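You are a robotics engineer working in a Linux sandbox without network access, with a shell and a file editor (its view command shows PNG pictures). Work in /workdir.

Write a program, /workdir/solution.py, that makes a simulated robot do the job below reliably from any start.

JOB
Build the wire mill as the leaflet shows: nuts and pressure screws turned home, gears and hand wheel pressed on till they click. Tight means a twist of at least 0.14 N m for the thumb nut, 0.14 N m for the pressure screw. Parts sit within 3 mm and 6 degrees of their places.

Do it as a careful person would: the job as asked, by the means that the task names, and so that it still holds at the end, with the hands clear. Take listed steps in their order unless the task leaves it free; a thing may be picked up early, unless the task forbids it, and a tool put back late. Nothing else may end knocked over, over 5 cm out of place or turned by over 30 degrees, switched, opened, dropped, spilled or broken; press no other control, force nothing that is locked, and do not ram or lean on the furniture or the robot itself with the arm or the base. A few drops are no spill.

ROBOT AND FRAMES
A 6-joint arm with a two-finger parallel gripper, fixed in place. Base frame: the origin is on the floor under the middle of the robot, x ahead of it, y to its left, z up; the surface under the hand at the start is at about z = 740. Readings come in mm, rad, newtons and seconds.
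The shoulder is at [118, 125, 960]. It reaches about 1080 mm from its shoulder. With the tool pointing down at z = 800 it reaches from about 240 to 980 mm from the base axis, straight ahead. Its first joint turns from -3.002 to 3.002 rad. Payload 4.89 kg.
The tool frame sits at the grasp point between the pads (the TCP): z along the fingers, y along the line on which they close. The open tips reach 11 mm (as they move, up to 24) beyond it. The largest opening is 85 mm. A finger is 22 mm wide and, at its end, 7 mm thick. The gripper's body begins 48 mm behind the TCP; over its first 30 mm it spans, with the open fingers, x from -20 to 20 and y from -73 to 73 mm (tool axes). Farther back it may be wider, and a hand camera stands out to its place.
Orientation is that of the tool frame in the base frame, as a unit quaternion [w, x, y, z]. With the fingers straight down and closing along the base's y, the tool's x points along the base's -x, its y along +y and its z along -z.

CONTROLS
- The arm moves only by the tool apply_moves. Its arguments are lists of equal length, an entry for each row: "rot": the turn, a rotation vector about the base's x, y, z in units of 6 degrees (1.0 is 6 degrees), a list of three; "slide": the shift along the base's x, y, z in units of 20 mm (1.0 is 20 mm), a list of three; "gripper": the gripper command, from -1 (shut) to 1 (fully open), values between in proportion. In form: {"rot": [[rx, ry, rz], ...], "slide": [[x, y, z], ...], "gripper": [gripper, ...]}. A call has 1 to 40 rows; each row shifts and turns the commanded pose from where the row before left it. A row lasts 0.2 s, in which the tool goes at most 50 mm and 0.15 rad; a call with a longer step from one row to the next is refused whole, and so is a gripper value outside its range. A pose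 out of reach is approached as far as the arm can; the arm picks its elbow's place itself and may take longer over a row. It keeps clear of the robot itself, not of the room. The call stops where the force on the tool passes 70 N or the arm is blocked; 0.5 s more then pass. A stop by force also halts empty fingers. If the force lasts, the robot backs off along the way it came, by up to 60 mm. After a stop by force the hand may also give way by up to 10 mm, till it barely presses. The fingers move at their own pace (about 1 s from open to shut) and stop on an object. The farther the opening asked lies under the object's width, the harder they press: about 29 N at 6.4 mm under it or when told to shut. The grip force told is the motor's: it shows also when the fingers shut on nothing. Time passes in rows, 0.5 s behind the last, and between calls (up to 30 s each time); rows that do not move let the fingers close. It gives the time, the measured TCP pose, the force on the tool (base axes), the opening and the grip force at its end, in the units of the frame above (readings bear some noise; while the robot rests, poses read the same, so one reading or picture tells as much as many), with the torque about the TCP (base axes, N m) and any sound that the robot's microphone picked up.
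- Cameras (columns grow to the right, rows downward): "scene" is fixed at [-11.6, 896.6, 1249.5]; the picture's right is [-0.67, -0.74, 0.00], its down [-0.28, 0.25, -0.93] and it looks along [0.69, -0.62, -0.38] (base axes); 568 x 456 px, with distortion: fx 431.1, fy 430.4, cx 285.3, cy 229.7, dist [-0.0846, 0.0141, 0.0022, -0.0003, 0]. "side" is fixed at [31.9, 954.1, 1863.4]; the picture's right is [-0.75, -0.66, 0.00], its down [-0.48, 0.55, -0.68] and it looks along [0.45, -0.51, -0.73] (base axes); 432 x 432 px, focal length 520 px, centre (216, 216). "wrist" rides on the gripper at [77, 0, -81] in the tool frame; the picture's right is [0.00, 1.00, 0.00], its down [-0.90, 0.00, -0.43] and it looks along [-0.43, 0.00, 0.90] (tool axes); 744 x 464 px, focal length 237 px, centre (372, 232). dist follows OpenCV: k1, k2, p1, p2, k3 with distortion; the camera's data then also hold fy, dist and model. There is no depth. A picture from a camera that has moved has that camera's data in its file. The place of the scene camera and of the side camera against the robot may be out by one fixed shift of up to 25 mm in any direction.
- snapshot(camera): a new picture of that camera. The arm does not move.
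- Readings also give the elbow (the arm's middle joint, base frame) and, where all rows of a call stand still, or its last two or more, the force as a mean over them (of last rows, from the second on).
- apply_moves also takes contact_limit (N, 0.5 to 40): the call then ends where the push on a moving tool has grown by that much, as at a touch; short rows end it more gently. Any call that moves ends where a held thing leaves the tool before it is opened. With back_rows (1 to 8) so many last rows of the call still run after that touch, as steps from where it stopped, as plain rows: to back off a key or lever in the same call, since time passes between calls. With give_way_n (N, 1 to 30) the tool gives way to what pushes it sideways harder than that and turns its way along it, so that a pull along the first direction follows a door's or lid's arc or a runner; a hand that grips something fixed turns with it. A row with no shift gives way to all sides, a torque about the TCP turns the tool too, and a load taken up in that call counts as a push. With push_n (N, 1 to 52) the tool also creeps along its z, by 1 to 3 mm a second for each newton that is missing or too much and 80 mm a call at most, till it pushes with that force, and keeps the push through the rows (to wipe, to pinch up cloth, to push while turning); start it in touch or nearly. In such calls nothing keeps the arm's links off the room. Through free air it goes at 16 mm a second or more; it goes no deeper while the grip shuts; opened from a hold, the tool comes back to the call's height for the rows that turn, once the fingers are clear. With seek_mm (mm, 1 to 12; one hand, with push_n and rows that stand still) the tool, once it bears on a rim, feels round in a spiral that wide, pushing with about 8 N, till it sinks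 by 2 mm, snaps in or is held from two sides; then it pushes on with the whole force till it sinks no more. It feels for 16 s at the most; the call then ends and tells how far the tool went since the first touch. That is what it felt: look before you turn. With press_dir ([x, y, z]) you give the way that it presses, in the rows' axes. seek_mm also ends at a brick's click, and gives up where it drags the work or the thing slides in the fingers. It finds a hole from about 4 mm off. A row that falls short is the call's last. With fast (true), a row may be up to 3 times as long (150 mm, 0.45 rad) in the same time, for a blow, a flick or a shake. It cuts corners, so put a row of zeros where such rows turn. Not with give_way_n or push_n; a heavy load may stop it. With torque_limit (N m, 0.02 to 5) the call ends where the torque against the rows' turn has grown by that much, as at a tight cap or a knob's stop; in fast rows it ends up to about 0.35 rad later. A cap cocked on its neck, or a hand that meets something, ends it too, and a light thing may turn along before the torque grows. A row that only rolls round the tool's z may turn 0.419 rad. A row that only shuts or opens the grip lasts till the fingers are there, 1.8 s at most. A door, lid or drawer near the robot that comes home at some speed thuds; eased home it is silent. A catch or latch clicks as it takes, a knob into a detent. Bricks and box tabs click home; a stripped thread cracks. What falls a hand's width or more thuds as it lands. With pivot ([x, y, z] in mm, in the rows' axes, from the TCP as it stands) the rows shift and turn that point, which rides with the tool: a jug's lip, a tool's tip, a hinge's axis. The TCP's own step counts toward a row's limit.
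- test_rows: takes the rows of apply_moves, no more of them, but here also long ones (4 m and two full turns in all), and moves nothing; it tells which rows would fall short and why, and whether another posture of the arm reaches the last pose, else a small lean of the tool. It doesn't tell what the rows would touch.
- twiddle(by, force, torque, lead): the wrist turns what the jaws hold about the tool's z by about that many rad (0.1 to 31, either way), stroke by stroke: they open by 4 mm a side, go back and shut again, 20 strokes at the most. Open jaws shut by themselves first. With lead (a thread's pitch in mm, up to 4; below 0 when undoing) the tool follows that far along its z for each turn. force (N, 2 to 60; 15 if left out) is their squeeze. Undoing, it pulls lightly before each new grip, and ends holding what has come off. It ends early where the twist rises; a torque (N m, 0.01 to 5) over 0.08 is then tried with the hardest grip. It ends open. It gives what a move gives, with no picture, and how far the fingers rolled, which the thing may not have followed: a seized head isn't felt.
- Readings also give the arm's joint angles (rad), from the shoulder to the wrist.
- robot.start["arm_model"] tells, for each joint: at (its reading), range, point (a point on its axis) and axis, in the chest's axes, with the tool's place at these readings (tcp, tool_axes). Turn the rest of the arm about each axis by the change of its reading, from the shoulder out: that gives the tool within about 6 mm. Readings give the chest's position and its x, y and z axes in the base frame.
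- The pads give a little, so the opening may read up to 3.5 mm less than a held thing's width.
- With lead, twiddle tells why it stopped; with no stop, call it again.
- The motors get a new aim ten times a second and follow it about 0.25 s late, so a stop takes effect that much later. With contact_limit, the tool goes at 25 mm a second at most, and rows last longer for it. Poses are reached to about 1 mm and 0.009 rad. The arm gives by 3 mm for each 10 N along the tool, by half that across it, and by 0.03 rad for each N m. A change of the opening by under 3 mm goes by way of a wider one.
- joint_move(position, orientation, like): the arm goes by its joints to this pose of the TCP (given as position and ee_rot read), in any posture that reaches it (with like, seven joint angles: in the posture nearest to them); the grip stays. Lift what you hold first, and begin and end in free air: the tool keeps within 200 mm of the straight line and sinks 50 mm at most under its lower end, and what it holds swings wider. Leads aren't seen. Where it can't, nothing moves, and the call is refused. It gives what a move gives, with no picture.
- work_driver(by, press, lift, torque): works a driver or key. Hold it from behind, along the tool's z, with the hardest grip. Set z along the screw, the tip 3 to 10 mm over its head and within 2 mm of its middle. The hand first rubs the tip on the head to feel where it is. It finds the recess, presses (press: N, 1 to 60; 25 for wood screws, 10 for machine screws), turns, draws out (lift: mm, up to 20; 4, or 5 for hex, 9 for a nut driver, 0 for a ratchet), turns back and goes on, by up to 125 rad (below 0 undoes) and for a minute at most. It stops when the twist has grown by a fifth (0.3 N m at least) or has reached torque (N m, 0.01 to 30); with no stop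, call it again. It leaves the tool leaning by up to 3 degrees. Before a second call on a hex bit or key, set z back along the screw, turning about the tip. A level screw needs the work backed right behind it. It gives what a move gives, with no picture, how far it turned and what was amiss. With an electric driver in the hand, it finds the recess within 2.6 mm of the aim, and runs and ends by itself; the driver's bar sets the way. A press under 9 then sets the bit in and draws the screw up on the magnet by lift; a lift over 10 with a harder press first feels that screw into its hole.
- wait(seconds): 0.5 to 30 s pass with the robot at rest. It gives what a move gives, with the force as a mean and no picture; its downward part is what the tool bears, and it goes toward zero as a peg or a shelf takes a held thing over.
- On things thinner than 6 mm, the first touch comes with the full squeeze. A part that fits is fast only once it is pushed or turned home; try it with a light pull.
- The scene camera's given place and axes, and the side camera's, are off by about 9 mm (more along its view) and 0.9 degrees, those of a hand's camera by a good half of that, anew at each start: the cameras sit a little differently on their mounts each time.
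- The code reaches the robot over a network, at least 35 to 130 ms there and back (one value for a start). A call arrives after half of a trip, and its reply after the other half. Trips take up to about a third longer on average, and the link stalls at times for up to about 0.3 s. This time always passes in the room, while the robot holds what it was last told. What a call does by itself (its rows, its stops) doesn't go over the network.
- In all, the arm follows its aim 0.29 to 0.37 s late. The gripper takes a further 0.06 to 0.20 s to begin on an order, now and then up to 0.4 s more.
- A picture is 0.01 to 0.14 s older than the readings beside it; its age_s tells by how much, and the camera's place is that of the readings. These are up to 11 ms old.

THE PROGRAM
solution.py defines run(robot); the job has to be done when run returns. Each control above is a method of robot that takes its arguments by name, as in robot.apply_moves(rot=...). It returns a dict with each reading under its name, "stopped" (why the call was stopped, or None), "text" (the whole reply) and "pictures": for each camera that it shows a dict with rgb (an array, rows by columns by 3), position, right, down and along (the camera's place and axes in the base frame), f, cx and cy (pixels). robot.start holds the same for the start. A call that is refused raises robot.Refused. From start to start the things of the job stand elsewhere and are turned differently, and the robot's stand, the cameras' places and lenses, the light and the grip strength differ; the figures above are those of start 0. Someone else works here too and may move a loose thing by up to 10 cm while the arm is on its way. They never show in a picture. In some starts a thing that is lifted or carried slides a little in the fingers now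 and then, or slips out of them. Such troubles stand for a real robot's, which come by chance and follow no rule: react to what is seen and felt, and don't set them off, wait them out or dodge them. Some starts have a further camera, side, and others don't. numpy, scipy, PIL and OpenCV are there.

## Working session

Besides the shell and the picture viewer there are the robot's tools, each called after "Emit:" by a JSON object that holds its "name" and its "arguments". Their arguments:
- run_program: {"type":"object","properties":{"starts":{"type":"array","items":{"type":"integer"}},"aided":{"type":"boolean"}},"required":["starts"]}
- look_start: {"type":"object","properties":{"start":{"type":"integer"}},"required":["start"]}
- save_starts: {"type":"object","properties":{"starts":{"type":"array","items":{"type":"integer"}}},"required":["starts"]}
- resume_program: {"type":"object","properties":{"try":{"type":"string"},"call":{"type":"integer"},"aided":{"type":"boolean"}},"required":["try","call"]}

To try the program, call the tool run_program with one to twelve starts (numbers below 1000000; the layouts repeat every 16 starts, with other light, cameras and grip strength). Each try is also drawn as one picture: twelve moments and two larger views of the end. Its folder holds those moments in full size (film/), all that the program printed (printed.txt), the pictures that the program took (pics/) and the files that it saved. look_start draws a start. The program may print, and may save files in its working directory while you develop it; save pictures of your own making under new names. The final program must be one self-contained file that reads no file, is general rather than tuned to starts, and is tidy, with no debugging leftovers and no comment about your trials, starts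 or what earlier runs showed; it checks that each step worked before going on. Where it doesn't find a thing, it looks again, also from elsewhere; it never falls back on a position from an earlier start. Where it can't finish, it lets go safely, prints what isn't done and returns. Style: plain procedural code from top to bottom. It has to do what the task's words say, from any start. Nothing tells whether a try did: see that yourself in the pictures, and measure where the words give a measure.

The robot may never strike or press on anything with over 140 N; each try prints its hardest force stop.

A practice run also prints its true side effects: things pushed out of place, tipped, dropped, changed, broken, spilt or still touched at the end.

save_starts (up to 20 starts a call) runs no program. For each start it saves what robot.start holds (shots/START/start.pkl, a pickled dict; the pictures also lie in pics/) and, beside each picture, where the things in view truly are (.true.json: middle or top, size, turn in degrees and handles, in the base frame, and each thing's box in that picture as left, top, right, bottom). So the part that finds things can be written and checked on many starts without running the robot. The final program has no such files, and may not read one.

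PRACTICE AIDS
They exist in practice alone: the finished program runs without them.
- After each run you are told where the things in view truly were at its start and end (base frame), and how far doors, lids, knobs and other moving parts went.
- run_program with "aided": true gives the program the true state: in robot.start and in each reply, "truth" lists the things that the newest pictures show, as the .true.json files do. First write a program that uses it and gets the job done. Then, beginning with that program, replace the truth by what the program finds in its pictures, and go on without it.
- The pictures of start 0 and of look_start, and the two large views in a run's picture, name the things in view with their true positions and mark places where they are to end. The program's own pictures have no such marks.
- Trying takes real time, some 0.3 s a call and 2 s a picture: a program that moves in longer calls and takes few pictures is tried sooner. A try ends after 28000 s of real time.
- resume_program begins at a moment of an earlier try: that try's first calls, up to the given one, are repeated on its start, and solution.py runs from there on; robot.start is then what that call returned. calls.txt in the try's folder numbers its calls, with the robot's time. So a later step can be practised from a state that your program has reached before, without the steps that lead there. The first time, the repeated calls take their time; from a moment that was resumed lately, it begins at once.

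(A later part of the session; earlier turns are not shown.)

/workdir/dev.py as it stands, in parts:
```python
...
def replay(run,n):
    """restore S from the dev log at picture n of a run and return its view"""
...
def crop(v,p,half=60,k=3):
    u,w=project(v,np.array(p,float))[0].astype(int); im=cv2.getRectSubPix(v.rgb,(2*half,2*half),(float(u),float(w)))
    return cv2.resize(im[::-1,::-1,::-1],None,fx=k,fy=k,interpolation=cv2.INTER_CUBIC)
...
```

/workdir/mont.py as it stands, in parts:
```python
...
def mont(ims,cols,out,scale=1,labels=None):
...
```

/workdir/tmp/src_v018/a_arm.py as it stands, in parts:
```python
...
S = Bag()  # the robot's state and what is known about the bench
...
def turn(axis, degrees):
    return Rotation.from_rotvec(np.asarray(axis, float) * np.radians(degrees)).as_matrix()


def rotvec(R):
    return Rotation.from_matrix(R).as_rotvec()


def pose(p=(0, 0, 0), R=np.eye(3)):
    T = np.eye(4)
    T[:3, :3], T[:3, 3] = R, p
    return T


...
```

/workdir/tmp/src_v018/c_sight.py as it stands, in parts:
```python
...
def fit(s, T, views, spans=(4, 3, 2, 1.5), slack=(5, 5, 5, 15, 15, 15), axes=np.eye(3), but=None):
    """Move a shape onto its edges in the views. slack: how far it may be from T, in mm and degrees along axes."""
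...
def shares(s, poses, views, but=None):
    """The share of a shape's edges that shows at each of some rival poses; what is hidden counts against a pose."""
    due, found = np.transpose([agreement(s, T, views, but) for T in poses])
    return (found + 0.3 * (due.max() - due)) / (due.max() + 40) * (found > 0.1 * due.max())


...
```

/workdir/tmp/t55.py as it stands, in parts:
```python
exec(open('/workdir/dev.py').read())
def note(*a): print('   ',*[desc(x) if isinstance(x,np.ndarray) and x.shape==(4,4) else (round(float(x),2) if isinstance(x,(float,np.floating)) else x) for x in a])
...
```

```bash
cd /workdir && ls runs/020_start64 runs/020_start64/pics | head -40; ls runs/020_start64/pics | tail -8; grep -n "pinion" src/e_parts.py src/b_shapes.py | head; cat dev.py
```

```text
runs/020_start64:
calls.txt
film
film.png
log.txt
pics
printed.txt
replies.txt
solution.py
st
state0.pkl
state1.pkl
state10.pkl
state11.pkl
state12.pkl
state13.pkl
state14.pkl
state15.pkl
state16.pkl
state2.pkl
state3.pkl
state4.pkl
state5.pkl
state6.pkl
state7.pkl
state8.pkl
state9.pkl

runs/020_start64/pics:
000_scene.json
000_scene.png
000_side.json
000_side.png
000_wrist.json
000_wrist.png
002_wrist.json
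002_wrist.png
005_wrist.json
005_wrist.png
007_wrist.json
748_wrist.json
748_wrist.png
755_wrist.json
755_wrist.png
763_wrist.json
763_wrist.png
770_wrist.json
770_wrist.png
src/e_parts.py:72:         "pinion": kind(pinion_shape(), "gold", [0, 1],
src/b_shapes.py:220:def pinion_shape():
"""offline harness: exec(open('dev.py').read())"""
import os; os.environ['OPENBLAS_NUM_THREADS']='1'
import sys,glob,json,pickle,time; sys.path.insert(0,'/workdir')
for _f in sorted(glob.glob('/workdir/src/*.py')): exec(compile(open(_f).read(),_f,'exec'))
import geo; from mont import mont
np.set_printoptions(precision=2,suppress=True,linewidth=170)
NOM=pose((77,0,-81),np.array([[0,1,0],[-.90,0,-.43],[-.43,0,.90]]).T)
def rundir(k): return glob.glob(f'/workdir/runs/01[01]_start{k}')[0]
def start_of(k): return pickle.load(open(f'/workdir/shots/{k}/start.pkl','rb'))
def truth_of(k):
    d=json.load(open(glob.glob(f'/workdir/shots/{k}/**/*scene.true.json',recursive=True)[0])); return d['things'] if isinstance(d,dict) else d
def true_mill(k):
    g=[t for t in truth_of(k) if t['name']=='black steel gear'][0]; R=turn(Z,g['yaw']); return pose(np.array(g['centre'])-R@[-150,-285,15],R)
def rig_of(p): return pose(p['position'],Rotation.from_matrix(np.transpose([p[k] for k in('right','down','along')])).as_matrix())
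def mount_of(st):
    w,x,y,z=st['ee_rot']; return inv(pose(st['position'],Rotation.from_quat([x,y,z,w]).as_matrix()))@rig_of(st['pictures']['wrist'])
def load_views(k,which=None):
    st=start_of(k); N=mount_of(st); d=rundir(k); fs=sorted(glob.glob(d+'/pics/*_wrist.png'))[1:]
    L=[l.split() for l in open(d+'/printed.txt') if l.startswith('PIC')]; V=[]
    for i,(f,l) in enumerate(zip(fs,L)):
        if which is not None and i not in which: continue
        p=geo.load(f); S.tool=inv(S.mill)@rig_of(p)@inv(N); S.gap=85; v=view_of(p); v.tag=l[1]
        if l[2][0]=='[': v.at=np.array(json.loads(l[2]))
        V.append(v)
    return V
def overlay(s,T,view,k=3,pad=8,but=None,size=None):
    rows=seen_edges(s,T,view,but)
    if len(rows)==0: return np.zeros((20,20,3),np.uint8)
    m=measure(view,rows,T,2); lo=np.maximum(m.uv.min(0).astype(int)-pad,0); hi=m.uv.max(0).astype(int)+pad
    im=view.rgb[lo[1]:hi[1],lo[0]:hi[0],::-1]
    if size: k=size/max(im.shape[:2])
    im=cv2.resize(im,None,fx=k,fy=k,interpolation=cv2.INTER_CUBIC)
    for q,e,g in zip(m.uv,m.offset,m.contrast):
        cv2.circle(im,tuple((((q-lo+.5)*k-.5)*16).astype(int)),14,(0,255,0) if abs(e)<.8 and g>4 else (255,0,255),-1,cv2.LINE_AA,4)
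    return im[::-1,::-1].copy()
def allrows(s,eye):
    s.edges, s.sides = np.reshape(s.edges, (-1, 7)), np.reshape(s.sides, (-1, 8))
    centre, axis, r = s.sides[:, :3], s.sides[:, 3:6], s.sides[:, 6:7]
    out = eye - centre - axis * np.sum((eye - centre) * axis, axis=1, keepdims=True)
    k = abs(r) / (np.linalg.norm(out, axis=1, keepdims=True) + 1e-9)
    limb = centre + abs(r) * k * unit(out) + r * np.sqrt(abs(1 - k * k)) * np.cross(axis, unit(out))
    return np.vstack([s.edges, np.hstack([limb, axis, s.sides[:, 7:]])])
def pfit(build,x,data,spans=(5,3,2,2,1.5),free=None,hand=True):
    """data: (mill,mount,T,view)"""
    x=dict(x); free=free or list(x)
    for span in spans:
        s=build(Bag(**x)); pl=planes_of(s.solids); alt=[build(Bag(**{**x,f:x[f]+1e-4})) for f in free]; J=[];o=[];W=[]
        for S.mill,S.mount,T,v in data:
            eye=camera(v)[:3,3]; e=apply(inv(T),eye); rows=allrows(s,e); P=apply(T,rows[:,:3]); uv,d=project(v,P)
            ok=~hidden(pl,rows[:,:3],e)&(d>30)&(uv>4).all(1)&(uv<v.size-5).all(1)
            if hand: ok&=~hidden(screens(v,T[:3,3],400,None),P,eye,.6)
            if ok.sum()<3: continue
            m=measure(v,rows[ok],T,span)
            J.append(np.array([np.sum(((allrows(a,e)-rows)[ok,:3]@T[:3,:3].T)*m.pull,1)/1e-4 for a in alt]).T); o.append(m.offset); W.append(np.minimum(m.pixels,5)*m.straight*m.contrast**2/(m.contrast**2+100))
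        J=np.vstack(J);o=np.concatenate(o);W=np.concatenate(W);st=np.zeros(len(free))
        for k in(.6,.4,.3,.2,.2):
            JW=J.T*(W/(1+((o-J@st)/(k*span))**2)); st=np.linalg.solve(JW@J+np.eye(len(free))*.3,JW@o)
        for f,d in zip(free,st): x[f]+=d
    print(' '.join(f'{f}={x[f]:.2f}' for f in free),'| med',np.median(abs(o[W>.5])).round(2)); return x
TN={'bronze_bearing':'bearing','red_spring_block':'red block','black_pressure_block':'black block','top_plate':'top plate','brass_pinion':'pinion','thumb_nut':'thumb nut','pressure_screw':'pressure screw','hand_wheel':'hand wheel','black_steel_gear':'black gear'}
CAL=pickle.load(open('/workdir/tmp/cal.pkl','rb'))
def desc(T): return f'{T[:3,3].round(1)} z{T[:3,2].round(2)} x{T[:3,0].round(2)}'
def fixtures():
    S.things=[Bag(name='frame',shape=FRAME,pose=np.eye(4),fixed=True,built=True)]+[Bag(built=False,name='holder',shape=finish(holder_shape(*h[2:])),pose=pose((*h[:2],0)),fixed=True) for h in HOLDERS]
CR={'grooved roll':pose((-145,275,19.5),turn(X,90)),'plain roll':pose((-75,275,19.5),turn(X,90)),'black gear':pose((-150,-285,15),turn(X,90)),'white gear':pose((-150,-345,15),turn(X,90)),'hand wheel':pose((-63,-221,36),turn(X,90))}
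COUNT={'bearing':2,'red block':2,'black block':2,'thumb nut':2,'pressure screw':2}
FOUND=pickle.load(open('/workdir/tmp/found.pkl','rb')); LF=finish(leaflet_shape())
def world(k,parts=True):
    S.mill,S.mount=CAL[k]; fixtures(); S.leaflet=Bag(name='leaflet',shape=LF,pose=FOUND[k][0][1],fixed=True,built=False); S.things.append(S.leaflet)
    if parts: S.things+=[Bag(last=None,sure=9,name=n,shape=KINDS[n],pose=levelled(KINDS[n],T),fixed=False,built=False) for n,T in FOUND[k][1:]]
def note(*a): pass
def replay(run,n):
    """restore S from the dev log at picture n of a run and return its view"""
    d=f'/workdir/runs/{run}'; s=pickle.load(open(f'{d}/st/p{n}.pkl','rb')); S.mill,S.mount,S.tool,S.gap,S.hold=s['mill'],s['mount'],s['tool'],s['gap'],s['hold']
    hs=iter(HOLDERS); S.things=[]; S.truth=s['truth']; S.heldname=s['held']
    for nm,T,b in s['things']:
        sh={'frame':FRAME,'leaflet':LF}.get(nm) or (HS[len([t for t in S.things if t.name=='holder'])] if nm=='holder' else KINDS[nm])
        S.things.append(Bag(last=None,sure=9,name=nm,shape=sh,pose=T,built=b,fixed=nm in('frame','leaflet','holder')))
        if nm=='leaflet': S.leaflet=S.things[-1]
    S.grey=s.get('grey',getattr(S,'grey',None))
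    return view_of(geo.load(sorted(glob.glob(d+'/pics/*_wrist.png'),key=lambda f:int(f.split('/')[-1].split('_')[0]))[n]))
HS=[finish(holder_shape(*h[2:])) for h in HOLDERS]
def crop(v,p,half=60,k=3):
    u,w=project(v,np.array(p,float))[0].astype(int); im=cv2.getRectSubPix(v.rgb,(2*half,2*half),(float(u),float(w)))
    return cv2.resize(im[::-1,::-1,::-1],None,fx=k,fy=k,interpolation=cv2.INTER_CUBIC)
S.heard=""; S.held=None; S.failed=[]; S.back_wall,S.side_wall=420,-700
def restore(run,step):
    s=pickle.load(open(f'/workdir/runs/{run}/state{step}.pkl','rb')); S.mill,S.mount=s['mill'],s['mount']; S.things=[]; measure_arm(start_of(int(run.split('start')[1])%16))
    for nm,T,b in s['things']:
        sh={'frame':FRAME,'leaflet':LF}.get(nm) or (HS[len([t for t in S.things if t.name=='holder'])] if nm=='holder' else KINDS[nm])
        S.things.append(Bag(last=None,sure=9,name=nm,shape=sh,pose=T,built=b,fixed=nm in('frame','leaflet','holder')))
        if nm=='leaflet': S.leaflet=S.things[-1]
```

```bash
cd /workdir && sed -n 200,226p src/b_shapes.py; sed -n 1,100p src/e_parts.py; cat > tmp/t60.py <<'E'
exec(open('/workdir/dev.py').read())
ims=[]
for n in (101,102,103,104):
    v=replay('020_start64',n)
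    t=[t for t in S.things if t.name=='pinion'][0]
    T=t.pose if t.pose is not None else S.tool@S.hold
    ims.append(crop(v,T[:3,3],70,4))
mont(ims,2,'tmp/o.png')
E
python tmp/t60.py
```

```text
def wheel_shape():
    s = shape(4)
    rod(s, 35.7, -3.3, 2.7)
    rod(s, 11.1, -6.2, 9.6)
    rod(s, 3.7, 2.7, 22, pose((30.2, 0, 0)), rims=())
    rod(s, 5.2, 22, 36.4, pose((30.2, 0, 0)), rims=[36.4])
    for z in (-6.2, 9.6):
        arc(s, 4.2, z)
    return s


def screw_shape():
    s = shape(3)
    toothed(s, 34, 25, 27.4, -5, 4.8)
    rod(s, 8.9, 4.8, 6.4, rims=[6.4])
    rod(s, 4, -40.2, -5)
    return s


def pinion_shape():
    s = shape()
    toothed(s, 20, 14.4, 16.8, -18, -9)
    rod(s, 8.5, -9, 19.5)
    rod(s, 4, -28, 28, pose((0, 0, 12.8), turn(Y, 90)))
    arc(s, 5, -18)
    return s


# ---------------------------------------------------------------- the parts and how they may lie

COLOURS = ["gold", "red", "blue", "dark", "pale"]


def distinct(s, rotations, degrees):
    """Those of the rotations that make the shape look different from each other."""
    kept = np.zeros((0, 3, 3))
    for R in rotations:
        same = R @ np.array(s.twins)
        close = kept[:, :, 2] @ same[:, :, 2].T if s.round else (np.einsum("aij,bij->ab", kept, same) - 1) / 2
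        if not (close > np.cos(np.radians(degrees))).any():
            kept = np.concatenate([kept, R[None]])
    return kept


def downhill(s, up):
    """Of the directions near up in a shape, the one that brings its mass lowest when it points up."""
    near = np.array([up, *[swing(Z, up) @ turn(Z, a) @ turn(X, 5) @ Z for a in range(0, 360, 30)]])
    return near[(((s.mass - s.hull) @ near.T).max(0) + 0.02 * (np.arange(13) > 0)).argmin()]


def rests(s):
    """The directions in a shape that point up when it lies still on a level surface."""
    ups = unit(-np.unique(ConvexHull(s.hull).equations[:, :3].round(4), axis=0))
    return np.array([up for up in ups if (downhill(s, up) == up).all()])


def pinch(width, us, vs, azimuths=(0,), spin=1, cost=0):
    """Ways to close the fingers across a part's z: the pads touch at the places (u, v), with v along z."""
    return Bag(width=width, patch=np.array(list(product(us, vs)), float), spin=spin, cost=cost,
               frames=[turn(Z, a - 90) for a in azimuths])


def across(radius, z0, z1):
    return pinch(2 * radius, [0], np.linspace(z0, z1, 9), range(0, 180, 30), 8)


def end_on(width, us, vs):
    """The way to close the fingers along a part's z: the pads touch at the places (x, y)."""
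    return Bag(**vars(pinch(width, us, vs)) | {"frames": [turn(X, -90)]})


def block_pinches(height):
    zs = np.linspace(1 - height / 2, height / 2 - 1, 7)
    return [pinch(22.6, (-15, -12, -9, 9, 12, 15), zs), pinch(33.6, (-10, 10), zs, [90]),
            end_on(height, range(-10, 11, 4), (-12, -9, 9, 12)), pinch(39.6, (-5, 0, 5), zs, (48, 68, 112, 132), 8, 4)]


def kind(s, colour, twins, pinches, round=False, flip=None):
    """A sort of part. Turned over about the height flip, it looks almost the same."""
    finish(s, colour=COLOURS.index(colour), round=round, twins=[HALF_TURNS[i] for i in twins], pinches=pinches,
           enough=0.25 if s.outer else 0.3, flips=[] if flip is None else [pose(2 * flip * Z, turn(X, 180))],
           mass=np.average([c.mean(0) for c in s.solids], axis=0, weights=[ConvexHull(c).volume for c in s.solids]))
    s.doubted, s.turns = [], []
    s.rests, s.likeness = rests(s), np.where(np.arange(5) == s.colour, 1, 0.4) / 255
    s.flat = distinct(s, [turn(Z, yaw) @ swing(up, Z) for up in s.rests for yaw in range(0, 360, 10)], 7)
    return s


def gear_kind(colour):
    return kind(gear_shape(), colour, [0, 2], [across(16, -7, 7), end_on(14, (-12, -7, 7, 12), (-7, 0, 7))], True)


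KINDS = {"bearing": kind(block_shape(16.8, [1]), "gold", [0, 1], block_pinches(16.8), flip=0),
         "red block": kind(block_shape(32.5, [1, -1]), "red", [0, 1, 2, 3], block_pinches(32.5)),
         "black block": kind(block_shape(22.8, [-1]), "dark", [0, 1], block_pinches(22.8), flip=0),
         "top plate": kind(plate_shape(), "blue", [0, 1],
                           [across(8, 0, 21), pinch(57.8, range(-20, 21, 4), (-9, -5, -1))]),
         "pinion": kind(pinion_shape(), "gold", [0, 1],
                        [pinch(17, [0], np.linspace(-8, 19, 9), [90], 8), across(15, -18, -9),
                         pinch(56, (-3, 0, 3), (10, 13, 16))]),
         "thumb nut": kind(nut_shape(), "gold", [0],
                           [across(11, -2.6, 6.8), end_on(13.6, (-5, 5), (-4, 0, 4))], True, flip=2.1),
         "pressure screw": kind(screw_shape(), "pale", [0], [across(25, -5, 5)], True, flip=-0.1),
         "grooved roll": kind(roll_shape([(5.4, 72.9), (3.8, 90)]), "pale", [0], [across(16, -20, 20)], True, flip=0),
         "plain roll": kind(roll_shape([(5.4, 69)]), "pale", [0], [across(16, -20, 20)], True, flip=0),
         "white gear": gear_kind("pale"),
         "black gear": gear_kind("dark"),
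         "hand wheel": kind(wheel_shape(), "dark", [0], [across(36, -4, 4)])}


def ground(points):
    """The height of the board or the table under points."""
    return np.where(within(points, BOARD), 0.0, TABLE)


def lowest(s, R):
    return (s.hull @ R[2]).min()


def levelled(s, T):
    """The same pose of a round shape, spun so that its x is level."""
    if not s.round or abs(T[2, 2]) > 0.999:
        return T
    x = unit(np.cross(Z, T[:3, 2]))
    return pose(T[:3, 3], np.c_[x, np.cross(T[:3, 2], x), T[:3, 2]])
```

View /workdir/tmp/o.png

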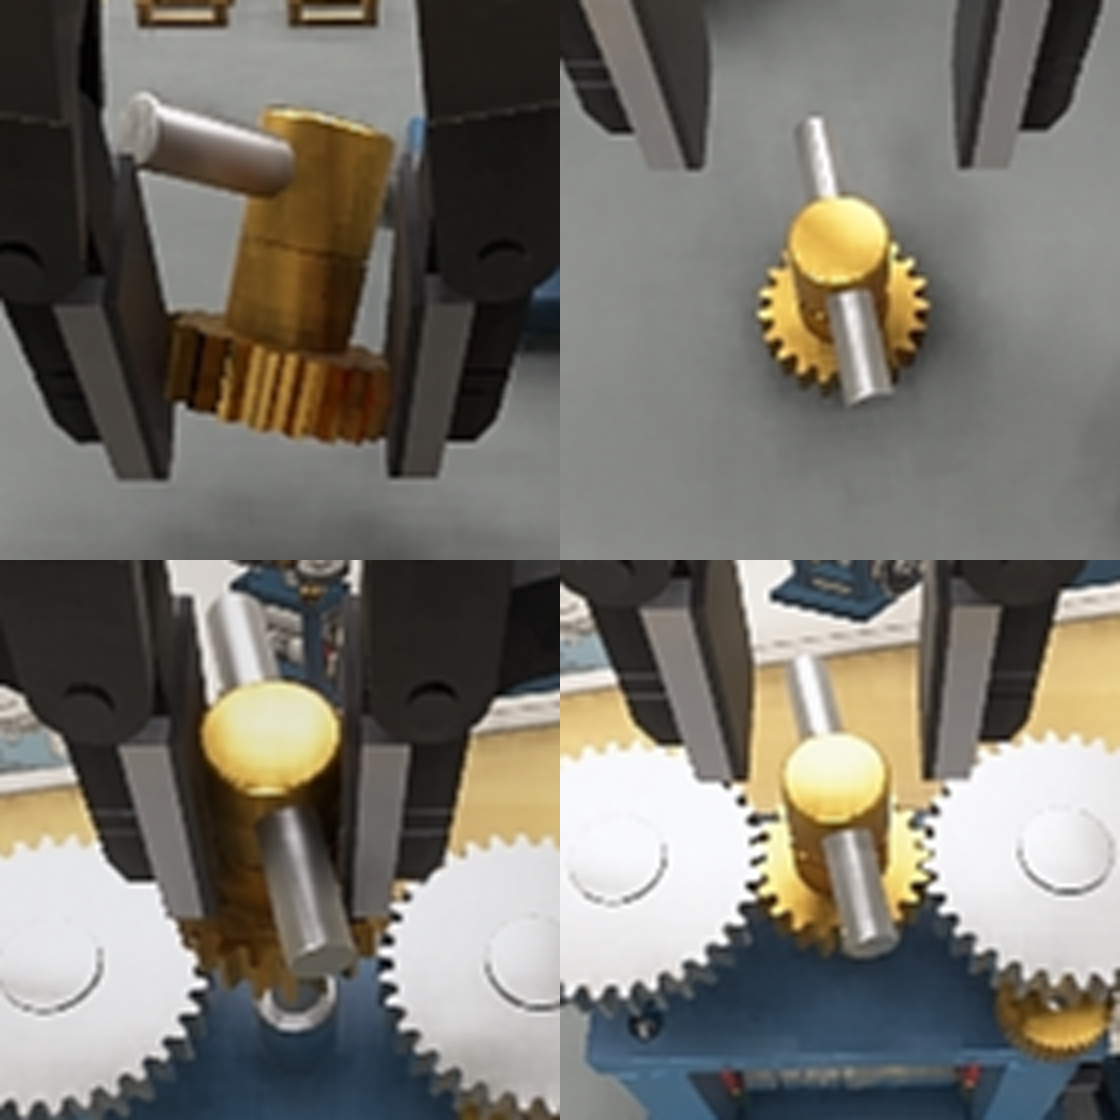

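```bash
cd /workdir && cat src/c_sight.py | sed -n 1,286p
```

```text
# ---------------------------------------------------------------- the hand

def tip_reach(gap):
    """How far the fingertips stand out beyond the TCP."""
    return np.sqrt(57.1 ** 2 - (gap / 2 - 5) ** 2) - 32.7


def hand_boxes(gap, closed=None):
    """Boxes round the hand as (low, high) corners in the tool frame, taking in the way from gap to closed."""
    closed = gap if closed is None else closed
    inner, h, t = closed / 2, gap / 2, tip_reach(closed)
    finger = [((-11, inner, t - 38), (11, h + 7.3, t)), ((-7.5, inner + 7, t - 38), (7.5, h + 13.7, t - 6.3)),
              ((-14, inner, t - 60), (14, h + 15, t - 38)), ((-14, inner, t - 60), (14, h + 32, t - 43)),
              ((-17, max(inner, 6), -62), (17, min(75, h + 46), t - 58)), ((-19.5, 6, -92), (19.5, 75, -62))]
    other = [((a[0], -b[1], a[2]), (b[0], -a[1], b[2])) for a, b in finger]
    return np.array(other + finger + [((-15, -42, -101), (15, 42, -48)), ((-38, -40, -200), (38, 40, -101)),
                                      ((-54, -18, -118), (-31, 18, -82)), ((37, -16, -125), (97, 16, -82))])


def carried(planes, T):
    """Plane equations taken along by a pose."""
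    normals = planes[..., :3] @ T[:3, :3].T
    return np.concatenate([normals, planes[..., 3:] - (normals @ T[:3, 3])[..., None]], axis=-1)


# ---------------------------------------------------------------- pictures and edges

def view_of(picture):
    """A picture of the wrist camera with what is needed to measure in it."""
    axes = Rotation.from_matrix(np.transpose([picture[k] for k in ("right", "down", "along")])).as_matrix()
    rgb = np.asarray(picture["rgb"], np.uint8)
    tones = cv2.GaussianBlur(np.sqrt(rgb.astype(np.float32) + 8) * 2000, (0, 0), 0.6).astype(np.uint16)
    return Bag(rig=pose(picture["position"], axes), tool=S.mill @ S.tool, rgb=rgb, tones=tones, f=picture["f"],
               centre=np.array([picture["cx"], picture["cy"]]) - 0.5, size=np.array(rgb.shape[1::-1]),
               fingers=[corners(*b) for b in hand_boxes(S.gap)[:-3]])


def snapshot():
    return view_of(S.robot.snapshot(camera="wrist")["pictures"]["wrist"])


def camera(view):
    return inv(S.mill) @ view.rig @ S.mount


def project(view, points):
    """Pixels and depths of points."""
    c = apply(inv(camera(view)), points)
    depth = np.maximum(c[..., 2], 1.0)
    return c[..., :2] / depth[..., None] * view.f + view.centre, depth


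def hidden(planes, points, eye, skin=0.15):
    """Which points have one of the solids between them and the eye."""
    flat = planes.reshape(-1, 4).T.astype(np.float32)
    a = (np.float32(points) @ flat[:3] + flat[3] + np.float32(skin)).reshape(len(points), *planes.shape[:2])
    b = (np.float32(eye - points) @ flat[:3] + np.float32(1e-6)).reshape(a.shape)
    t = -a / np.where(b == 0, np.float32(1e-9), b)
    return (np.where(b < 0, t, 0).max(2) < np.where(b >= 0, t, 1).min(2)).any(1)


def outline(s, eye):
    """The edge points of a shape that an eye sees, in the shape's frame: places, directions and lengths."""
    centre, axis, r = s.sides[:, :3], s.sides[:, 3:6], s.sides[:, 6:7]
    out = eye - centre - axis * np.sum((eye - centre) * axis, axis=1, keepdims=True)
    k = abs(r) / (np.linalg.norm(out, axis=1, keepdims=True) + 1e-9)
    limb = centre + abs(r) * k * unit(out) + r * np.sqrt(abs(1 - k * k)) * np.cross(axis, unit(out))
    rows = np.vstack([s.edges, np.hstack([limb, axis, s.sides[:, 7:]])[k[:, 0] < 1]])
    return rows[~hidden(s.planes, rows[:, :3], eye)]


def screens(view, centre, radius, but):
    """The solids of the hand and of other things that may hide something round a centre."""
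    if not hasattr(view, "planes"):
        view.planes = planes_of(view.fingers)
    eye = camera(view)[:3, 3]
    planes = [carried(view.planes, inv(S.mill) @ view.tool)]
    for thing in S.things:
        if thing is not but and thing.pose is not None:
            p = thing.pose[:3, 3]
            along = np.clip((p - eye) @ unit(centre - eye), 0, np.linalg.norm(centre - eye))
            if np.linalg.norm(eye + along * unit(centre - eye) - p) < radius + thing.shape.radius:
                planes.append(carried(thing.shape.planes, thing.pose))
    return np.vstack(planes)


def seen_edges(s, T, view, but):
    """The rows of outline that show in a view when the shape stands at T."""
    eye = camera(view)[:3, 3]
    rows = outline(s, apply(inv(T), eye))
    uv, depth = project(view, apply(T, rows[:, :3]))
    rows = rows[(depth > 30) & (uv > 4).all(1) & (uv < view.size - 5).all(1)]
    return rows[~hidden(screens(view, T[:3, 3], s.radius, but), apply(T, rows[:, :3]), eye, 0.6)]


def find_edges(view, uv, normal, span):
    """Look across each predicted edge for the real one: its offset in pixels, its contrast and how well it runs."""
    steps = np.arange(-span - 1, span + 1.01, 0.5)
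    along = normal[:, ::-1] * (1, -1)
    grid = uv[:, None, None] + steps[:, None, None] * normal[:, None, None] + [[-1], [0], [1]] * along[:, None, None]
    strip = cv2.remap(view.tones, np.float32(grid).reshape(len(uv), -1, 2), None, cv2.INTER_CUBIC,
                      borderMode=cv2.BORDER_REPLICATE).reshape(len(uv), -1, 3, 3).astype(np.float32) / 100
    mean = (strip[:, :, 0] + strip[:, :, 1] + strip[:, :, 2]) / 3
    slope = np.linalg.norm(mean[:, 2:] - mean[:, :-2], axis=2)
    peaks = slope[:, 1:-1] * ((slope[:, 1:-1] >= slope[:, :-2]) & (slope[:, 1:-1] > slope[:, 2:]))
    i, n = (np.sqrt(peaks) * np.exp(-(steps[2:-2] / span) ** 2)).argmax(1), np.arange(len(uv))
    a, b, c = slope[n, i], slope[n, i + 1], slope[n, i + 2]
    offset = steps[i + 2] + 0.5 * np.clip(0.5 * (a - c) / np.minimum(a - 2 * b + c, -1e-6), -1, 1)
    across = np.linalg.norm(strip[n, i + 2, 2] - strip[n, i + 2, 0], axis=1) / 2
    return offset, peaks[n, i], b * b / (b * b + 4 * across * across + 1e-6)


def measure(view, rows, T, span):
    """Compare edge rows of a shape at T with a view."""
    points = apply(T, rows[:, :3])
    uv, depth = project(view, points)
    run = (project(view, points + 0.1 * rows[:, 3:6] @ T[:3, :3].T)[0] - uv) * 10
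    normal = unit(run[:, ::-1] * (-1, 1))
    offset, contrast, straight = find_edges(view, uv, normal, span)
    R = camera(view)[:3, :3]
    pull = np.c_[normal * view.f, -np.sum(normal * (uv - view.centre), axis=1)] / depth[:, None] @ R.T
    return Bag(points=points, uv=uv, pull=pull, offset=offset, contrast=contrast, straight=straight,
               pixels=np.linalg.norm(run, axis=1) * rows[:, 6])


def nudge(T, step):
    return pose(T[:3, 3] + step[:3], Rotation.from_rotvec(step[3:]).as_matrix() @ T[:3, :3])


def best_step(J, measured, span, gone):
    """The robust least squares step onto measured edges, held back by the way that is gone already."""
    offset, step = np.concatenate([m.offset for m in measured]), np.zeros(len(gone))
    weight = np.concatenate([np.minimum(m.pixels, 5) * m.straight / (1 + 100 / (m.contrast ** 2 + 1e-6))
                             for m in measured])
    for k in (0.6, 0.4, 0.3, 0.2, 0.2):
        JW = J.T * (weight / (1 + ((offset - J @ step) / (k * span)) ** 2))
        step = np.linalg.solve(JW @ J + np.eye(len(gone)), JW @ offset - gone)
    return step


def fit(s, T, views, spans=(4, 3, 2, 1.5), slack=(5, 5, 5, 15, 15, 15), axes=np.eye(3), but=None):
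    """Move a shape onto its edges in the views. slack: how far it may be from T, in mm and degrees along axes."""
    basis, gone = block_diag(axes, axes) * np.r_[slack[:3], np.radians(slack[3:])], np.zeros(6)
    for i, span in enumerate(spans):
        if i % 3 == 0:
            seen = [(view, rows) for view in views for rows in [seen_edges(s, T, view, but)] if len(rows) > 3]
        if not seen:
            break
        measured = [measure(view, rows, T, span) for view, rows in seen]
        J = np.vstack([np.hstack([m.pull, np.cross(m.points - T[:3, 3], m.pull)]) for m in measured])
        step = best_step(J @ basis, measured, span, gone)
        T, gone = nudge(T, basis @ step), gone + step
    return T


def beat(s, T, view, but):
    """How many pixels of a gear's teeth should show in a view, and how many of them show the beat of teeth."""
    eye, runs = camera(view)[:3, 3], apply(T, s.teeth)
    uv, depth = project(view, runs)
    pitch = np.linalg.norm(uv[:, 8] - uv[:, 4], axis=1)
    seen = ((depth > 30) & (uv > 2).all(2) & (uv < view.size - 3).all(2)).all(1) & (pitch > 2.5)
    seen &= ~hidden(np.vstack([screens(view, T[:3, 3], s.radius, but), carried(s.planes, T)]), runs[:, 6], eye)
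    tones = cv2.remap(view.tones, np.float32(uv), None, cv2.INTER_CUBIC) / 100
    tones -= tones.mean(1, keepdims=True)
    share = (abs(1j ** np.arange(12) @ tones) ** 2).sum(1) / 6 / ((tones ** 2).sum((1, 2)) + 100)
    return 0.75 * pitch @ seen, 0.75 * (pitch * ramp(share, 0.1, 0.45)) @ seen


def agreement(s, T, views, but=None):
    """How many pixels of a shape's edges should show in the views, and how many of them do."""
    due = found = 0.0
    for view in views:
        rows = seen_edges(s, T, view, but)
        if len(rows):
            m = measure(view, rows, T, 2)
            due += m.pixels.sum()
            found += m.pixels @ (m.straight * m.contrast ** 2 / (m.contrast ** 2 + 25) / (1 + (m.offset / 0.9) ** 4))
    return due, found


def evidence(s, T, views, but=None):
    """The same for edges and teeth together."""
    teeth = [beat(s, T, view, but) for view in views if s.teeth is not None]
    return np.sum([agreement(s, T, views, but), *teeth], axis=0)


def shares(s, poses, views, but=None):
    """The share of a shape's edges that shows at each of some rival poses; what is hidden counts against a pose."""
    due, found = np.transpose([agreement(s, T, views, but) for T in poses])
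    return (found + 0.3 * (due.max() - due)) / (due.max() + 40) * (found > 0.1 * due.max())


# ---------------------------------------------------------------- searching for a shape

SPIRAL = np.array([turn(Z, 137.508 * i) @ turn(Y, np.degrees(np.arccos(1 - (i + 0.5) / 60))) @ Z for i in range(120)])


def sketch(s, k):
    """64 evenly spread edge rows of a shape, as seen from the k-th direction of SPIRAL."""
    if k not in s.sketches:
        rows = outline(s, SPIRAL[k] * max(220, 2 * s.radius))
        total = np.cumsum(rows[:, 6])
        s.sketches[k] = np.c_[rows[np.searchsorted(total, (np.arange(64) + 0.5) / 64 * total[-1]), :6],
                              np.full(64, total[-1] / 64)]
    return s.sketches[k]


def edge_maps(view, middle, half, cell):
    """How much each cell round a pixel looks like an edge, for 8 directions of its normal."""
    size = int(2 * half * cell) + 1
    crop = cv2.warpAffine(view.tones, np.c_[np.eye(2), half * cell - middle], (size, size),
                          borderMode=cv2.BORDER_REPLICATE).astype(np.float32) / 100
    gx, gy = cv2.Sobel(crop, -1, 1, 0) / 8, cv2.Sobel(crop, -1, 0, 1) / 8
    xx, xy, yy = [cv2.GaussianBlur(g.sum(2), (0, 0), 0.6) for g in (gx * gx, gx * gy, gy * gy)]
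    maps, disc = [], np.ones((int(cell / 1.5) * 2 + 1,) * 2, np.uint8)
    for a in np.arange(8) * np.pi / 8:
        c, s = float(np.cos(a)), float(np.sin(a))
        across = c * c * xx + 2 * c * s * xy + s * s * yy
        edge = cv2.GaussianBlur(cv2.dilate(across / (across + 6 * (xx + yy - across) + 40), disc), (0, 0), 0.5 * cell)
        edge = cv2.warpAffine(edge, np.c_[np.eye(2) / cell, [0, 0]], (2 * half + 1,) * 2)
        maps.append(edge - 0.5 * cv2.GaussianBlur(edge, (0, 0), 3) - 0.15)
    return np.array(maps)


def stuff_map(s, view, middle, half, cell):
    """How much each cell round a pixel stands out from the mat or the table in the colour of a shape."""
    stuff = np.float32(view.bare * (view.stuff @ s.likeness - 0.65))
    return cv2.warpAffine(stuff, np.c_[np.eye(2) * 2 / cell, half - (middle - 0.5) / cell], (2 * half + 1,) * 2)


def search(s, views, poses, shifts, keep=5):
    """Try every pose with every shift in the views; returns the best few that differ from each other."""
    poses, scores = np.array(poses), np.zeros((len(poses), len(shifts)), np.float32)
    R, middle = poses[:, :3, :3], poses[:, :3, 3].mean(0)
    for view in views:
        towards = np.einsum("hij,hi->hj", R, camera(view)[:3, 3] - poses[:, :3, 3])
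        rows = np.array([sketch(s, k) for k in (towards @ SPIRAL.T).argmax(1)])
        points = np.hstack([rows[..., :3], np.tile(s.probes, (len(R), 1, 1))]) @ R.transpose(0, 2, 1)
        points += poses[:, None, :3, 3]
        uv, (centre, depth) = project(view, points)[0], project(view, middle)
        run = (project(view, points[:, :64] + 0.1 * rows[..., 3:6] @ R.transpose(0, 2, 1))[0] - uv[:, :64]) * 10
        cell = np.clip(s.radius / 16 * view.f / depth, 1, 4)
        cells, moves = (uv - centre) / cell, (project(view, middle + shifts)[0] - centre) / cell
        moves = np.clip(moves, -40, 40).round().astype(int)
        cells = np.clip(cells, -70, 70).round().astype(int)
        half = abs(cells).max() + abs(moves).max() + 1
        n = 2 * half + 1
        inner = stuff_map(s, view, centre, half, cell) if hasattr(view, "stuff") else np.zeros((n, n), np.float32)
        maps = np.append(edge_maps(view, centre, half, cell), inner)
        bins = (np.arctan2(run[..., 0], -run[..., 1]) * 8 / np.pi).round().astype(int) % 8
        bins = np.pad(bins, ((0, 0), (0, 32)), constant_values=8)
        index = ((bins * n + cells[..., 1] + half) * n + cells[..., 0] + half).astype(np.int32)
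        moves, back = np.unique((moves @ (1, n)).astype(np.int32), return_inverse=True)
        weight = np.pad(np.linalg.norm(run, axis=2) * rows[..., 6], ((0, 0), (0, 32)), "mean")
        weight = np.float32(weight * ((uv > 0) & (uv < view.size)).all(2))
        for h in range(len(poses)):
            scores[h] += (weight[h] @ maps.take(index[h, :, None] + moves))[back]
    best = []
    for h in np.argsort(-scores.max(1)):
        T = shifted(poses[h], shifts[scores[h].argmax()])
        if all(mismatch(s, T, other) > 0.25 * s.radius for other in best):
            best.append(T)
        if len(best) == keep:
            break
    return best


def grid(reach, step, heights=(0,)):
    steps = np.arange(-round(reach / step), round(reach / step) + 1) * step
    return np.array([(x, y, z) for x in steps for y in steps for z in heights if np.hypot(x, y) <= reach + step / 2])


def twin(s, T, near):
    """Of the poses that look the same as T, the one that is turned least from near."""
    if s.round:
        options = [swing(near[:3, 2], T[:3, :3] @ F[:, 2]) @ near[:3, :3] for F in s.twins]
    else:
        options = [T[:3, :3] @ F for F in s.twins]
    return pose(T[:3, 3], max(options, key=lambda R: np.sum(R * near[:3, :3])))


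def mismatch(s, A, B):
    """The farthest that a corner of a shape moves between two poses."""
    return np.linalg.norm(apply(twin(s, A, B), s.hull) - apply(B, s.hull), axis=1).max()
```

```bash
cd /workdir && cat src/d_find.py; sed -n 1,125p src/b_shapes.py
```

```text
# ---------------------------------------------------------------- finding the mill

HALF_TURNS = [np.eye(3), turn(Z, 180), turn(X, 180), turn(Y, 180)]
FRAME = finish(frame_shape(), round=False, twins=HALF_TURNS[:2], colour=2)
MAT = finish(board_shape())
SEAT = np.repeat([4, 0.015], 3)  # how far a camera may sit off its given place, in mm and rad


def align(views):
    """Set the mill's place and the wrist camera's seat roughly, so that all views of the mill's frame agree."""
    marks, mill = [], S.mill
    for view in views:
        T = search(FRAME, [view], [np.eye(4)], grid(30, 2.5), 1)[0]
        T = fit(FRAME, T, [view], (8, 6, 4, 3, 2), (15, 15, 15, 3, 3, 3))
        marks.append(project(view, apply(T, FRAME.skin[::200]))[0])

    def errors(x):
        S.mill, S.mount = mill @ pose(x[:3], turn(Z, x[3])), nudge(np.eye(4), x[4:] * SEAT)
        return np.r_[np.ravel([project(v, FRAME.skin[::200])[0] - uv for v, uv in zip(views, marks)]), x[4:]]

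    errors(least_squares(errors, np.zeros(10), loss="soft_l1").x)


def calibrate(views, spans):
    """Refine the mill's place and the camera's seat on the edges of the frame, the mat and the finger pads."""
    seen = [(v, seen_edges(s, np.eye(4), v, None), False) for v in views for s in (FRAME, MAT)]
    seen += [(v, pad_edges(), True) for v in views]
    for span in spans:
        measured, J = [], []
        for view, rows, in_hand in [entry for entry in seen if len(entry[1])]:
            m, C = measure(view, rows, inv(S.mill) @ view.tool if in_hand else np.eye(4), span), camera(view)
            of_mill = np.c_[m.pull, np.cross(m.points, m.pull)[:, 2] / 50] * (not in_hand) * 20
            of_seat = -np.c_[m.pull @ C[:3, :3], np.cross(m.points - C[:3, 3], m.pull) @ C[:3, :3]] * SEAT
            measured.append(m)
            J.append(np.c_[of_mill, of_seat])
        gone = np.r_[np.zeros(4), np.r_[S.mount[:3, 3], rotvec(S.mount[:3, :3])] / SEAT]
        step = best_step(np.vstack(J), measured, span, gone)
        S.mill = S.mill @ pose(step[:3] * 20, turn(Z, np.degrees(step[3] * 0.4)))
        S.mount = S.mount @ nudge(np.eye(4), step[4:] * SEAT)


# ---------------------------------------------------------------- shapes
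# A shape is a set of convex solids, with points along its sharp edges and along the axes of its round sides.

TABLE = -12.0
BOARD = np.array([(-195, -380, TABLE), (105, 360, 0)])
BENCH = np.array([(-243, -700, TABLE), (420, 690, TABLE)])


def shape(step=2.5):
    return Bag(step=step, solids=[], outer=[], edges=[], sides=[], teeth=None)


def samples(s, length):
    n = max(1, round(length / s.step))
    return [((i + 0.5) / n, length / n) for i in range(n)]


def line(s, a, b):
    a, way = np.array(a, float), np.subtract(b, a)
    s.edges += [[*(a + u * way), *unit(way), size] for u, size in samples(s, np.linalg.norm(way))]


def arc(s, r, z, at=np.eye(4), start=0, end=360, share=1.0):
    for u, size in samples(s, r * np.radians(end - start)):
        out = turn(Z, start + u * (end - start))
        s.edges.append([*apply(at, r * out[:, 0] + z * Z), *at[:3, :3] @ out[:, 1], size * share])


def corners(low, high):
    return np.array(list(product(*zip(low, high))), float)


def box(s, low, high, edges=True):
    c = corners(low, high)
    s.solids.append(c)
    for a, b in combinations(c, 2):
        if edges and np.count_nonzero(a - b) == 1:
            line(s, a, b)


def rod(s, r, z0, z1, at=np.eye(4), rims=None):
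    ring = np.array([r * turn(Z, a)[:, 0] for a in range(0, 360, 20)])
    s.solids.append(apply(at, np.vstack([ring + z0 * Z, ring + z1 * Z])))
    for z in (z0, z1) if rims is None else rims:
        arc(s, r, z, at)
    s.sides += [[*apply(at, (z0 + u * (z1 - z0)) * Z), *at[:3, 2], side * r, size]
                for u, size in samples(s, z1 - z0) for side in (1, -1)]


def toothed(s, count, root, tip, z0, z1):
    """A gear wheel. Its teeth are kept as runs of points over three teeth each, on both faces and on the rim."""
    rod(s, tip, z0, z1, rims=())
    s.outer.append(s.solids[-1].copy())
    s.solids[-1][:, :2] *= (root + 0.6) / tip
    for r, z in product((root, tip), (z0, z1)):
        arc(s, r, z, share=0.35)
    a = np.add.outer(np.arange(count), np.arange(12) / 4) * 2 * np.pi / count
    s.teeth = np.vstack([np.dstack([r * np.cos(a), r * np.sin(a), np.full(a.shape, z)])
                         for r, z in (((root + tip) / 2, z0), ((root + tip) / 2, z1), (tip - 0.7, (z0 + z1) / 2))])


def planes_of(solids):
    """The faces of convex solids as an array of plane equations, 20 for each solid."""
    return np.array([np.resize(np.unique(ConvexHull(c).equations.round(5), axis=0), (20, 4)) for c in solids])


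def surface(solids, step):
    points = []
    for c in solids:
        for a, b, d in c[ConvexHull(c).simplices]:
            n = int(max(np.linalg.norm([b - a, d - a, d - b], axis=1)) / step * 1.5) + 1
            i, j = np.triu_indices(n + 1)
            points.append(a + np.outer(i / n, b - a) + np.outer((n - j) / n, d - a))
    points = np.vstack(points)
    return points[np.unique((points / step).round(), axis=0, return_index=True)[1]]


def finish(s, **more):
    s.edges, s.sides = np.reshape(s.edges, (-1, 7)), np.reshape(s.sides, (-1, 8))
    solids = s.solids + s.outer
    s.planes, s.bulk = planes_of(s.solids), planes_of(solids)
    s.core, s.skin = [surface(some, max(2.5, s.step * 0.6) if s.step < 10 else 40) for some in (s.solids, solids)]
    s.hull = np.vstack(s.solids)[ConvexHull(np.vstack(s.solids)).vertices]
    s.radius = np.linalg.norm(s.hull, axis=1).max()
    s.sketches, s.probes = {}, s.skin[np.linspace(0, len(s.skin) - 1, 32).astype(int)] * 0.9
    vars(s).update(more)
    return s


def block_shape(height, notches):
    """A slider with an H-shaped plan; notches holds 1 for a half bore on top and -1 for one below."""
    s, h, r = shape(), height / 2, 7.4
    half_bore = pose(R=turn(Y, 90))
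    for sx, sy in product((1, -1), (1, -1)):
        plan = np.array([(0, 12.4), (8.5, 12.4), (8.5, 16.8), (11.3, 16.8)]) * (sx, sy)
        box(s, (*plan[1], -h), (*plan[3], h), edges=False)
        for p in plan[1:]:
            line(s, (*p, -h), (*p, h))
        for side in (1, -1):
            path = [*plan, (11.3 * sx, r * sy * (side in notches))] + [(0, r * sy)] * (side in notches)
            for a, b in zip(path, path[1:]):
                line(s, (*a, side * h), (*b, side * h))
    for side, x in product(notches, (11.3, -11.3)):
        arc(s, r, x, shifted(half_bore, side * (h + 0.4) * Z), 93 - 90 * side - 180, 87 - 90 * side)
    cuts = [(-12.4, 0), (-r, 0), (-5.2, 4.9), (0, 7), (5.2, 4.9), (r, 0), (12.4, 0)]
    for pair in zip(cuts, cuts[1:]):
        s.solids.append(np.array([(x, y, side * (h - depth * (side in notches)))
                                  for x in (11.3, -11.3) for y, depth in pair for side in (1, -1)]))
    return s


def frame_shape():
    s = shape(5)
    box(s, (-53.5, -64, 0), (53.5, 64, 11))
    box(s, (-26, -34, 11), (26, 34, 28))
    for sy in (1, -1):
        box(s, (-13, 34 * sy, 11), (13, 50 * sy, 33.5), edges=False)
        for y in (34, 50):
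            line(s, (-13, y * sy, 33.5), (13, y * sy, 33.5))
        for sx in (1, -1):
            box(s, (13 * sx, 34 * sy, 11), (29 * sx, 50 * sy, 110.4))
            r, top = (3, 136) if sx == sy else (2.5, 117.5)
            rod(s, r, 110.4, top, pose((21 * sx, 42 * sy, 0)), rims=[top])
```

```bash
cd /workdir && cat > tmp/t60.py <<'E'
exec(open('/workdir/dev.py').read())
for n in (102,103,104):
    v=replay('020_start64',n)
    t=[t for t in S.things if t.name=='pinion'][0]; s=t.shape
    T=t.pose if t.pose is not None else S.tool@S.hold
    if n==104: T=pose((0,0,160.5))@pose(R=turn(Z,180))
    A=list(range(-30,31,3))
    c=time.process_time()
    F=[fit(s,T@pose(R=turn(Z,a)),[v],(3,2,1.5),(1,1,.5,1,1,2),but=t) for a in A]
    sh=shares(s,F,[v],t)
    print(n,time.process_time()-c)
    for a,U,x in zip(A,F,sh): print('  ',a,round(x,2),np.degrees(rotvec(U[:3,:3]@T[:3,:3].T)).round(1),(U-T)[:3,3].round(1))
E
python tmp/t60.py; grep -h "seated pinion" runs/019*/log.txt runs/020*/log.txt | cut -c1-150
```

```text
102 0.49107154299999856
   -30 0.33 [ -0.1  -0.4 -30.3] [-0.9 -1.8 -0.3]
   -27 0.36 [  0.   -0.2 -27.7] [-0.9 -1.7 -0.3]
   -24 0.34 [ -0.   -0.3 -25.1] [-0.9 -1.7 -0.2]
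   -21 0.34 [ -0.   -0.5 -20.9] [-0.8 -1.7 -0.2]
   -18 0.37 [ -0.   -0.5 -17.9] [-0.8 -1.7 -0.2]
   -15 0.36 [ -0.1  -0.4 -16.4] [-0.9 -1.6 -0.2]
   -12 0.36 [  0.1  -0.4 -13.3] [-0.9 -1.6 -0.2]
   -9 0.38 [  0.1  -0.2 -10.1] [-0.9 -1.6 -0.3]
   -6 0.41 [-0.1 -0.2 -6.3] [-0.9 -1.6 -0.3]
   -3 0.39 [ 0.  -0.3 -4.4] [-0.9 -1.6 -0.2]
   0 0.43 [-0.1 -0.3 -1.2] [-0.9 -1.6 -0.3]
   3 0.44 [ 0.  -0.3  2.1] [-1.  -1.6 -0.2]
   6 0.43 [ 0.1 -0.2  2.5] [-1.  -1.5 -0.2]
   9 0.58 [-0.   0.1 10.8] [-0.9 -1.8 -0.3]
   12 0.58 [-0.   0.  10.9] [-0.9 -1.8 -0.3]
   15 0.58 [-0.   0.  11.1] [-0.9 -1.7 -0.3]
   18 0.45 [-0.1 -0.2 16.7] [-0.9 -1.6 -0.2]
   21 0.41 [ 0.1 -0.2 20.1] [-1.  -1.7 -0.2]
   24 0.4 [ 0.  -0.2 24.3] [-0.9 -1.6 -0.3]
   27 0.4 [ 0.  -0.1 26.6] [-1.  -1.6 -0.2]
   30 0.38 [ 0.1 -0.2 29.2] [-1.  -1.5 -0.2]
103 0.39408009899999996
   -30 0.35 [ -0.2   0.  -31.2] [ 0.7  0.1 -0.1]
   -27 0.37 [  0.   -0.  -26.3] [ 0.8  0.1 -0.2]
   -24 0.35 [  0.3  -0.2 -23.4] [ 0.6  0.  -0.1]
   -21 0.34 [  0.2   0.2 -21.4] [ 0.7  0.1 -0.2]
   -18 0.39 [ -0.4   0.3 -17.6] [ 0.6  0.1 -0.1]
   -15 0.38 [  0.2  -0.6 -15. ] [0.3 0.  0.1]
   -12 0.37 [  0.5  -0.2 -11.6] [0.4 0.1 0. ]
   -9 0.43 [ 0.1  0.7 -9.3] [ 0.5  0.1 -0.1]
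   -6 0.39 [ 0.4 -0.2 -6.3] [0.4 0.2 0.1]
   -3 0.39 [ 0.8  0.7 -4.6] [ 0.5  0.2 -0.1]
   0 0.44 [0.4 0.5 0.9] [ 0.5  0.1 -0. ]
   3 0.4 [0.5 0.2 2.6] [0.4 0.1 0.1]
   6 0.43 [-0.2  0.6  4.8] [ 0.6  0.2 -0.2]
   9 0.6 [ 0.4  0.2 12. ] [ 0.6  0.1 -0.1]
   12 0.59 [ 0.5  0.1 12.1] [ 0.5  0.1 -0.1]
   15 0.6 [ 0.5  0.1 12.1] [ 0.7  0.1 -0.2]
   18 0.41 [ 0.1  0.4 17.7] [ 0.6  0.2 -0. ]
   21 0.4 [ 0.4 -0.1 19.6] [0.5 0.2 0.1]
   24 0.38 [-0.2  0.4 24.7] [ 0.6 -0.  -0.2]
   27 0.38 [ 0.2  0.1 26.1] [ 0.6  0.1 -0. ]
   30 0.37 [ 0.3 -0.  31.2] [0.5 0.1 0.1]
104 0.5929690759999993
   -30 0.34 [ -0.8  -0.1 -30.8] [ 0.3 -0.3  0. ]
   -27 0.35 [ -0.9  -0.1 -27.1] [ 0.3 -0.3  0. ]
   -24 0.38 [ -0.1   0.4 -24. ] [ 0.4 -0.4 -0.1]
   -21 0.38 [ -0.4   0.5 -21.9] [ 0.2 -0.3  0. ]
   -18 0.35 [ -0.9   0.2 -19.5] [ 0.3 -0.3  0.1]
   -15 0.4 [ -0.6   0.3 -13. ] [ 0.2 -0.3  0.1]
   -12 0.39 [ -0.6   0.2 -12. ] [ 0.2 -0.1  0.1]
   -9 0.39 [-0.7  0.1 -9.4] [ 0.2 -0.2  0.2]
   -6 0.44 [-0.4  0.4 -6.5] [ 0.3 -0.1  0.1]
   -3 0.42 [-0.7  0.2 -2. ] [ 0.3 -0.2  0.1]
   0 0.42 [-0.8  0.1 -1.1] [ 0.3 -0.1  0.1]
   3 0.44 [-0.7  0.1  3.5] [ 0.3 -0.1  0.1]
   6 0.44 [-0.5 -0.1  4.3] [ 0.4 -0.1  0. ]
   9 0.6 [ 0.1  0.1 11. ] [ 0.5 -0.3 -0.1]
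   12 0.6 [-0.   0.1 11.1] [ 0.5 -0.3 -0.1]
   15 0.59 [-0.2  0.  11.4] [ 0.5 -0.3 -0.1]
   18 0.45 [-0.6  0.  16. ] [ 0.5 -0.   0. ]
   21 0.38 [-0.4 -0.2 22.1] [ 0.5 -0.   0.1]
   24 0.41 [-0.3 -0.2 23.7] [ 0.4 -0.1  0.1]
   27 0.41 [-0.3  0.  26.9] [ 0.4 -0.   0. ]
   30 0.39 [-0.1  0.3 29. ] [ 0.5 -0.1 -0.1]
1219.3 #587 p90 seated pinion 3 [0.14,0.15] 0.70 0.06 [0.21,0.32,-0.01] 1.18
1272.3 #610 p97 seated pinion 1 [0.57,0.43] 2.74 0.45 [0.86,0.21,0.79] 0.62
1114.2 #544 p70 seated pinion 1 [0.57,0.57] 2.79 0.52 [-0.15,-0.14,0.06] 0.30
1112.6 #512 p72 seated pinion 1 [0.53,0.53] 2.59 0.51 [-0.43,0.19,0.81] 0.64
1229.1 #612 p79 seated pinion 1 [0.58,0.58] 2.78 0.60 [-0.08,0.25,-0.06] 0.66
1074.8 #523 p72 seated pinion 1 [0.49,0.49] 2.26 0.51 [-0.45,0.28,0.77] 0.68
1357.0 #658 p97 seated pinion 1 [0.55,0.55] 2.68 0.53 [0.24,0.18,-0.24] 0.94
1098.5 #510 p68 seated pinion 1 [0.57,0.57] 2.61 0.57 [0.07,-0.01,0.23] 0.37
1107.0 #553 p68 seated pinion 1 [0.51,0.4] 2.32 0.52 [-0.02,-0.83,0.82] 0.14
1125.2 #558 p71 seated pinion 1 [0.6,0.6] 2.66 0.56 [0.07,0.44,0.64] 0.67
1018.6 #481 p64 seated pinion 1 [0.54,0.54] 2.71 0.55 [0.2,0.37,0.36] 0.49
1006.6 #489 p66 seated pinion 1 [0.51,0.52] 2.36 0.54 [-0.07,-0.13,0.39] 0.57
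1179.0 #555 p77 seated pinion 1 [0.58,0.58] 2.58 0.55 [0.14,0.01,0.6] 0.69
1403.8 #713 p104 seated pinion 1 [0.42,0.42] 2.23 0.53 [0.21,-0.16,0.29] 1.36
1525.9 #758 p126 seated pinion 1 [0.56,0.56] 2.53 0.53 [0.44,-0.18,0.75] 0.33
1301.4 #645 p99 seated pinion 3 [0.15,0.14] 0.71 0.07 [-0.26,0.03,0.08] 1.27
1428.9 #698 p110 seated pinion 1 [0.58,0.58] 2.61 0.49 [0.41,0.39,0.89] 0.69
1302.6 #633 p106 seated pinion 1 [0.55,0.55] 2.40 0.56 [0.03,0.03,0.19] 0.64
1326.3 #621 p94 seated pinion 1 [0.5,0.5] 2.62 0.50 [0.09,-0.12,0.4] 0.13
1176.8 #554 p82 seated pinion 1 [0.52,0.52] 2.35 0.50 [-0.11,-0.04,0.92] 0.35
1442.8 #660 p101 seated pinion 1 [0.56,0.56] 2.61 0.53 [-0.15,0.57,0.56] 0.37
1317.7 #612 p101 seated pinion 3 [0.2,0.19] 0.90 0.07 [-0.38,0.73,-0.23] 1.27
1386.3 #644 p108 seated pinion 1 [0.57,0.47] 2.85 0.54 [0.11,0.23,0.48] 0.82
1408.3 #662 p106 seated pinion 1 [0.58,0.58] 2.73 0.53 [0.23,-0.14,0.45] 0.38
1167.8 #575 p82 seated pinion 1 [0.58,0.58] 2.69 0.50 [-0.1,-0.24,-0.05] 0.42
```

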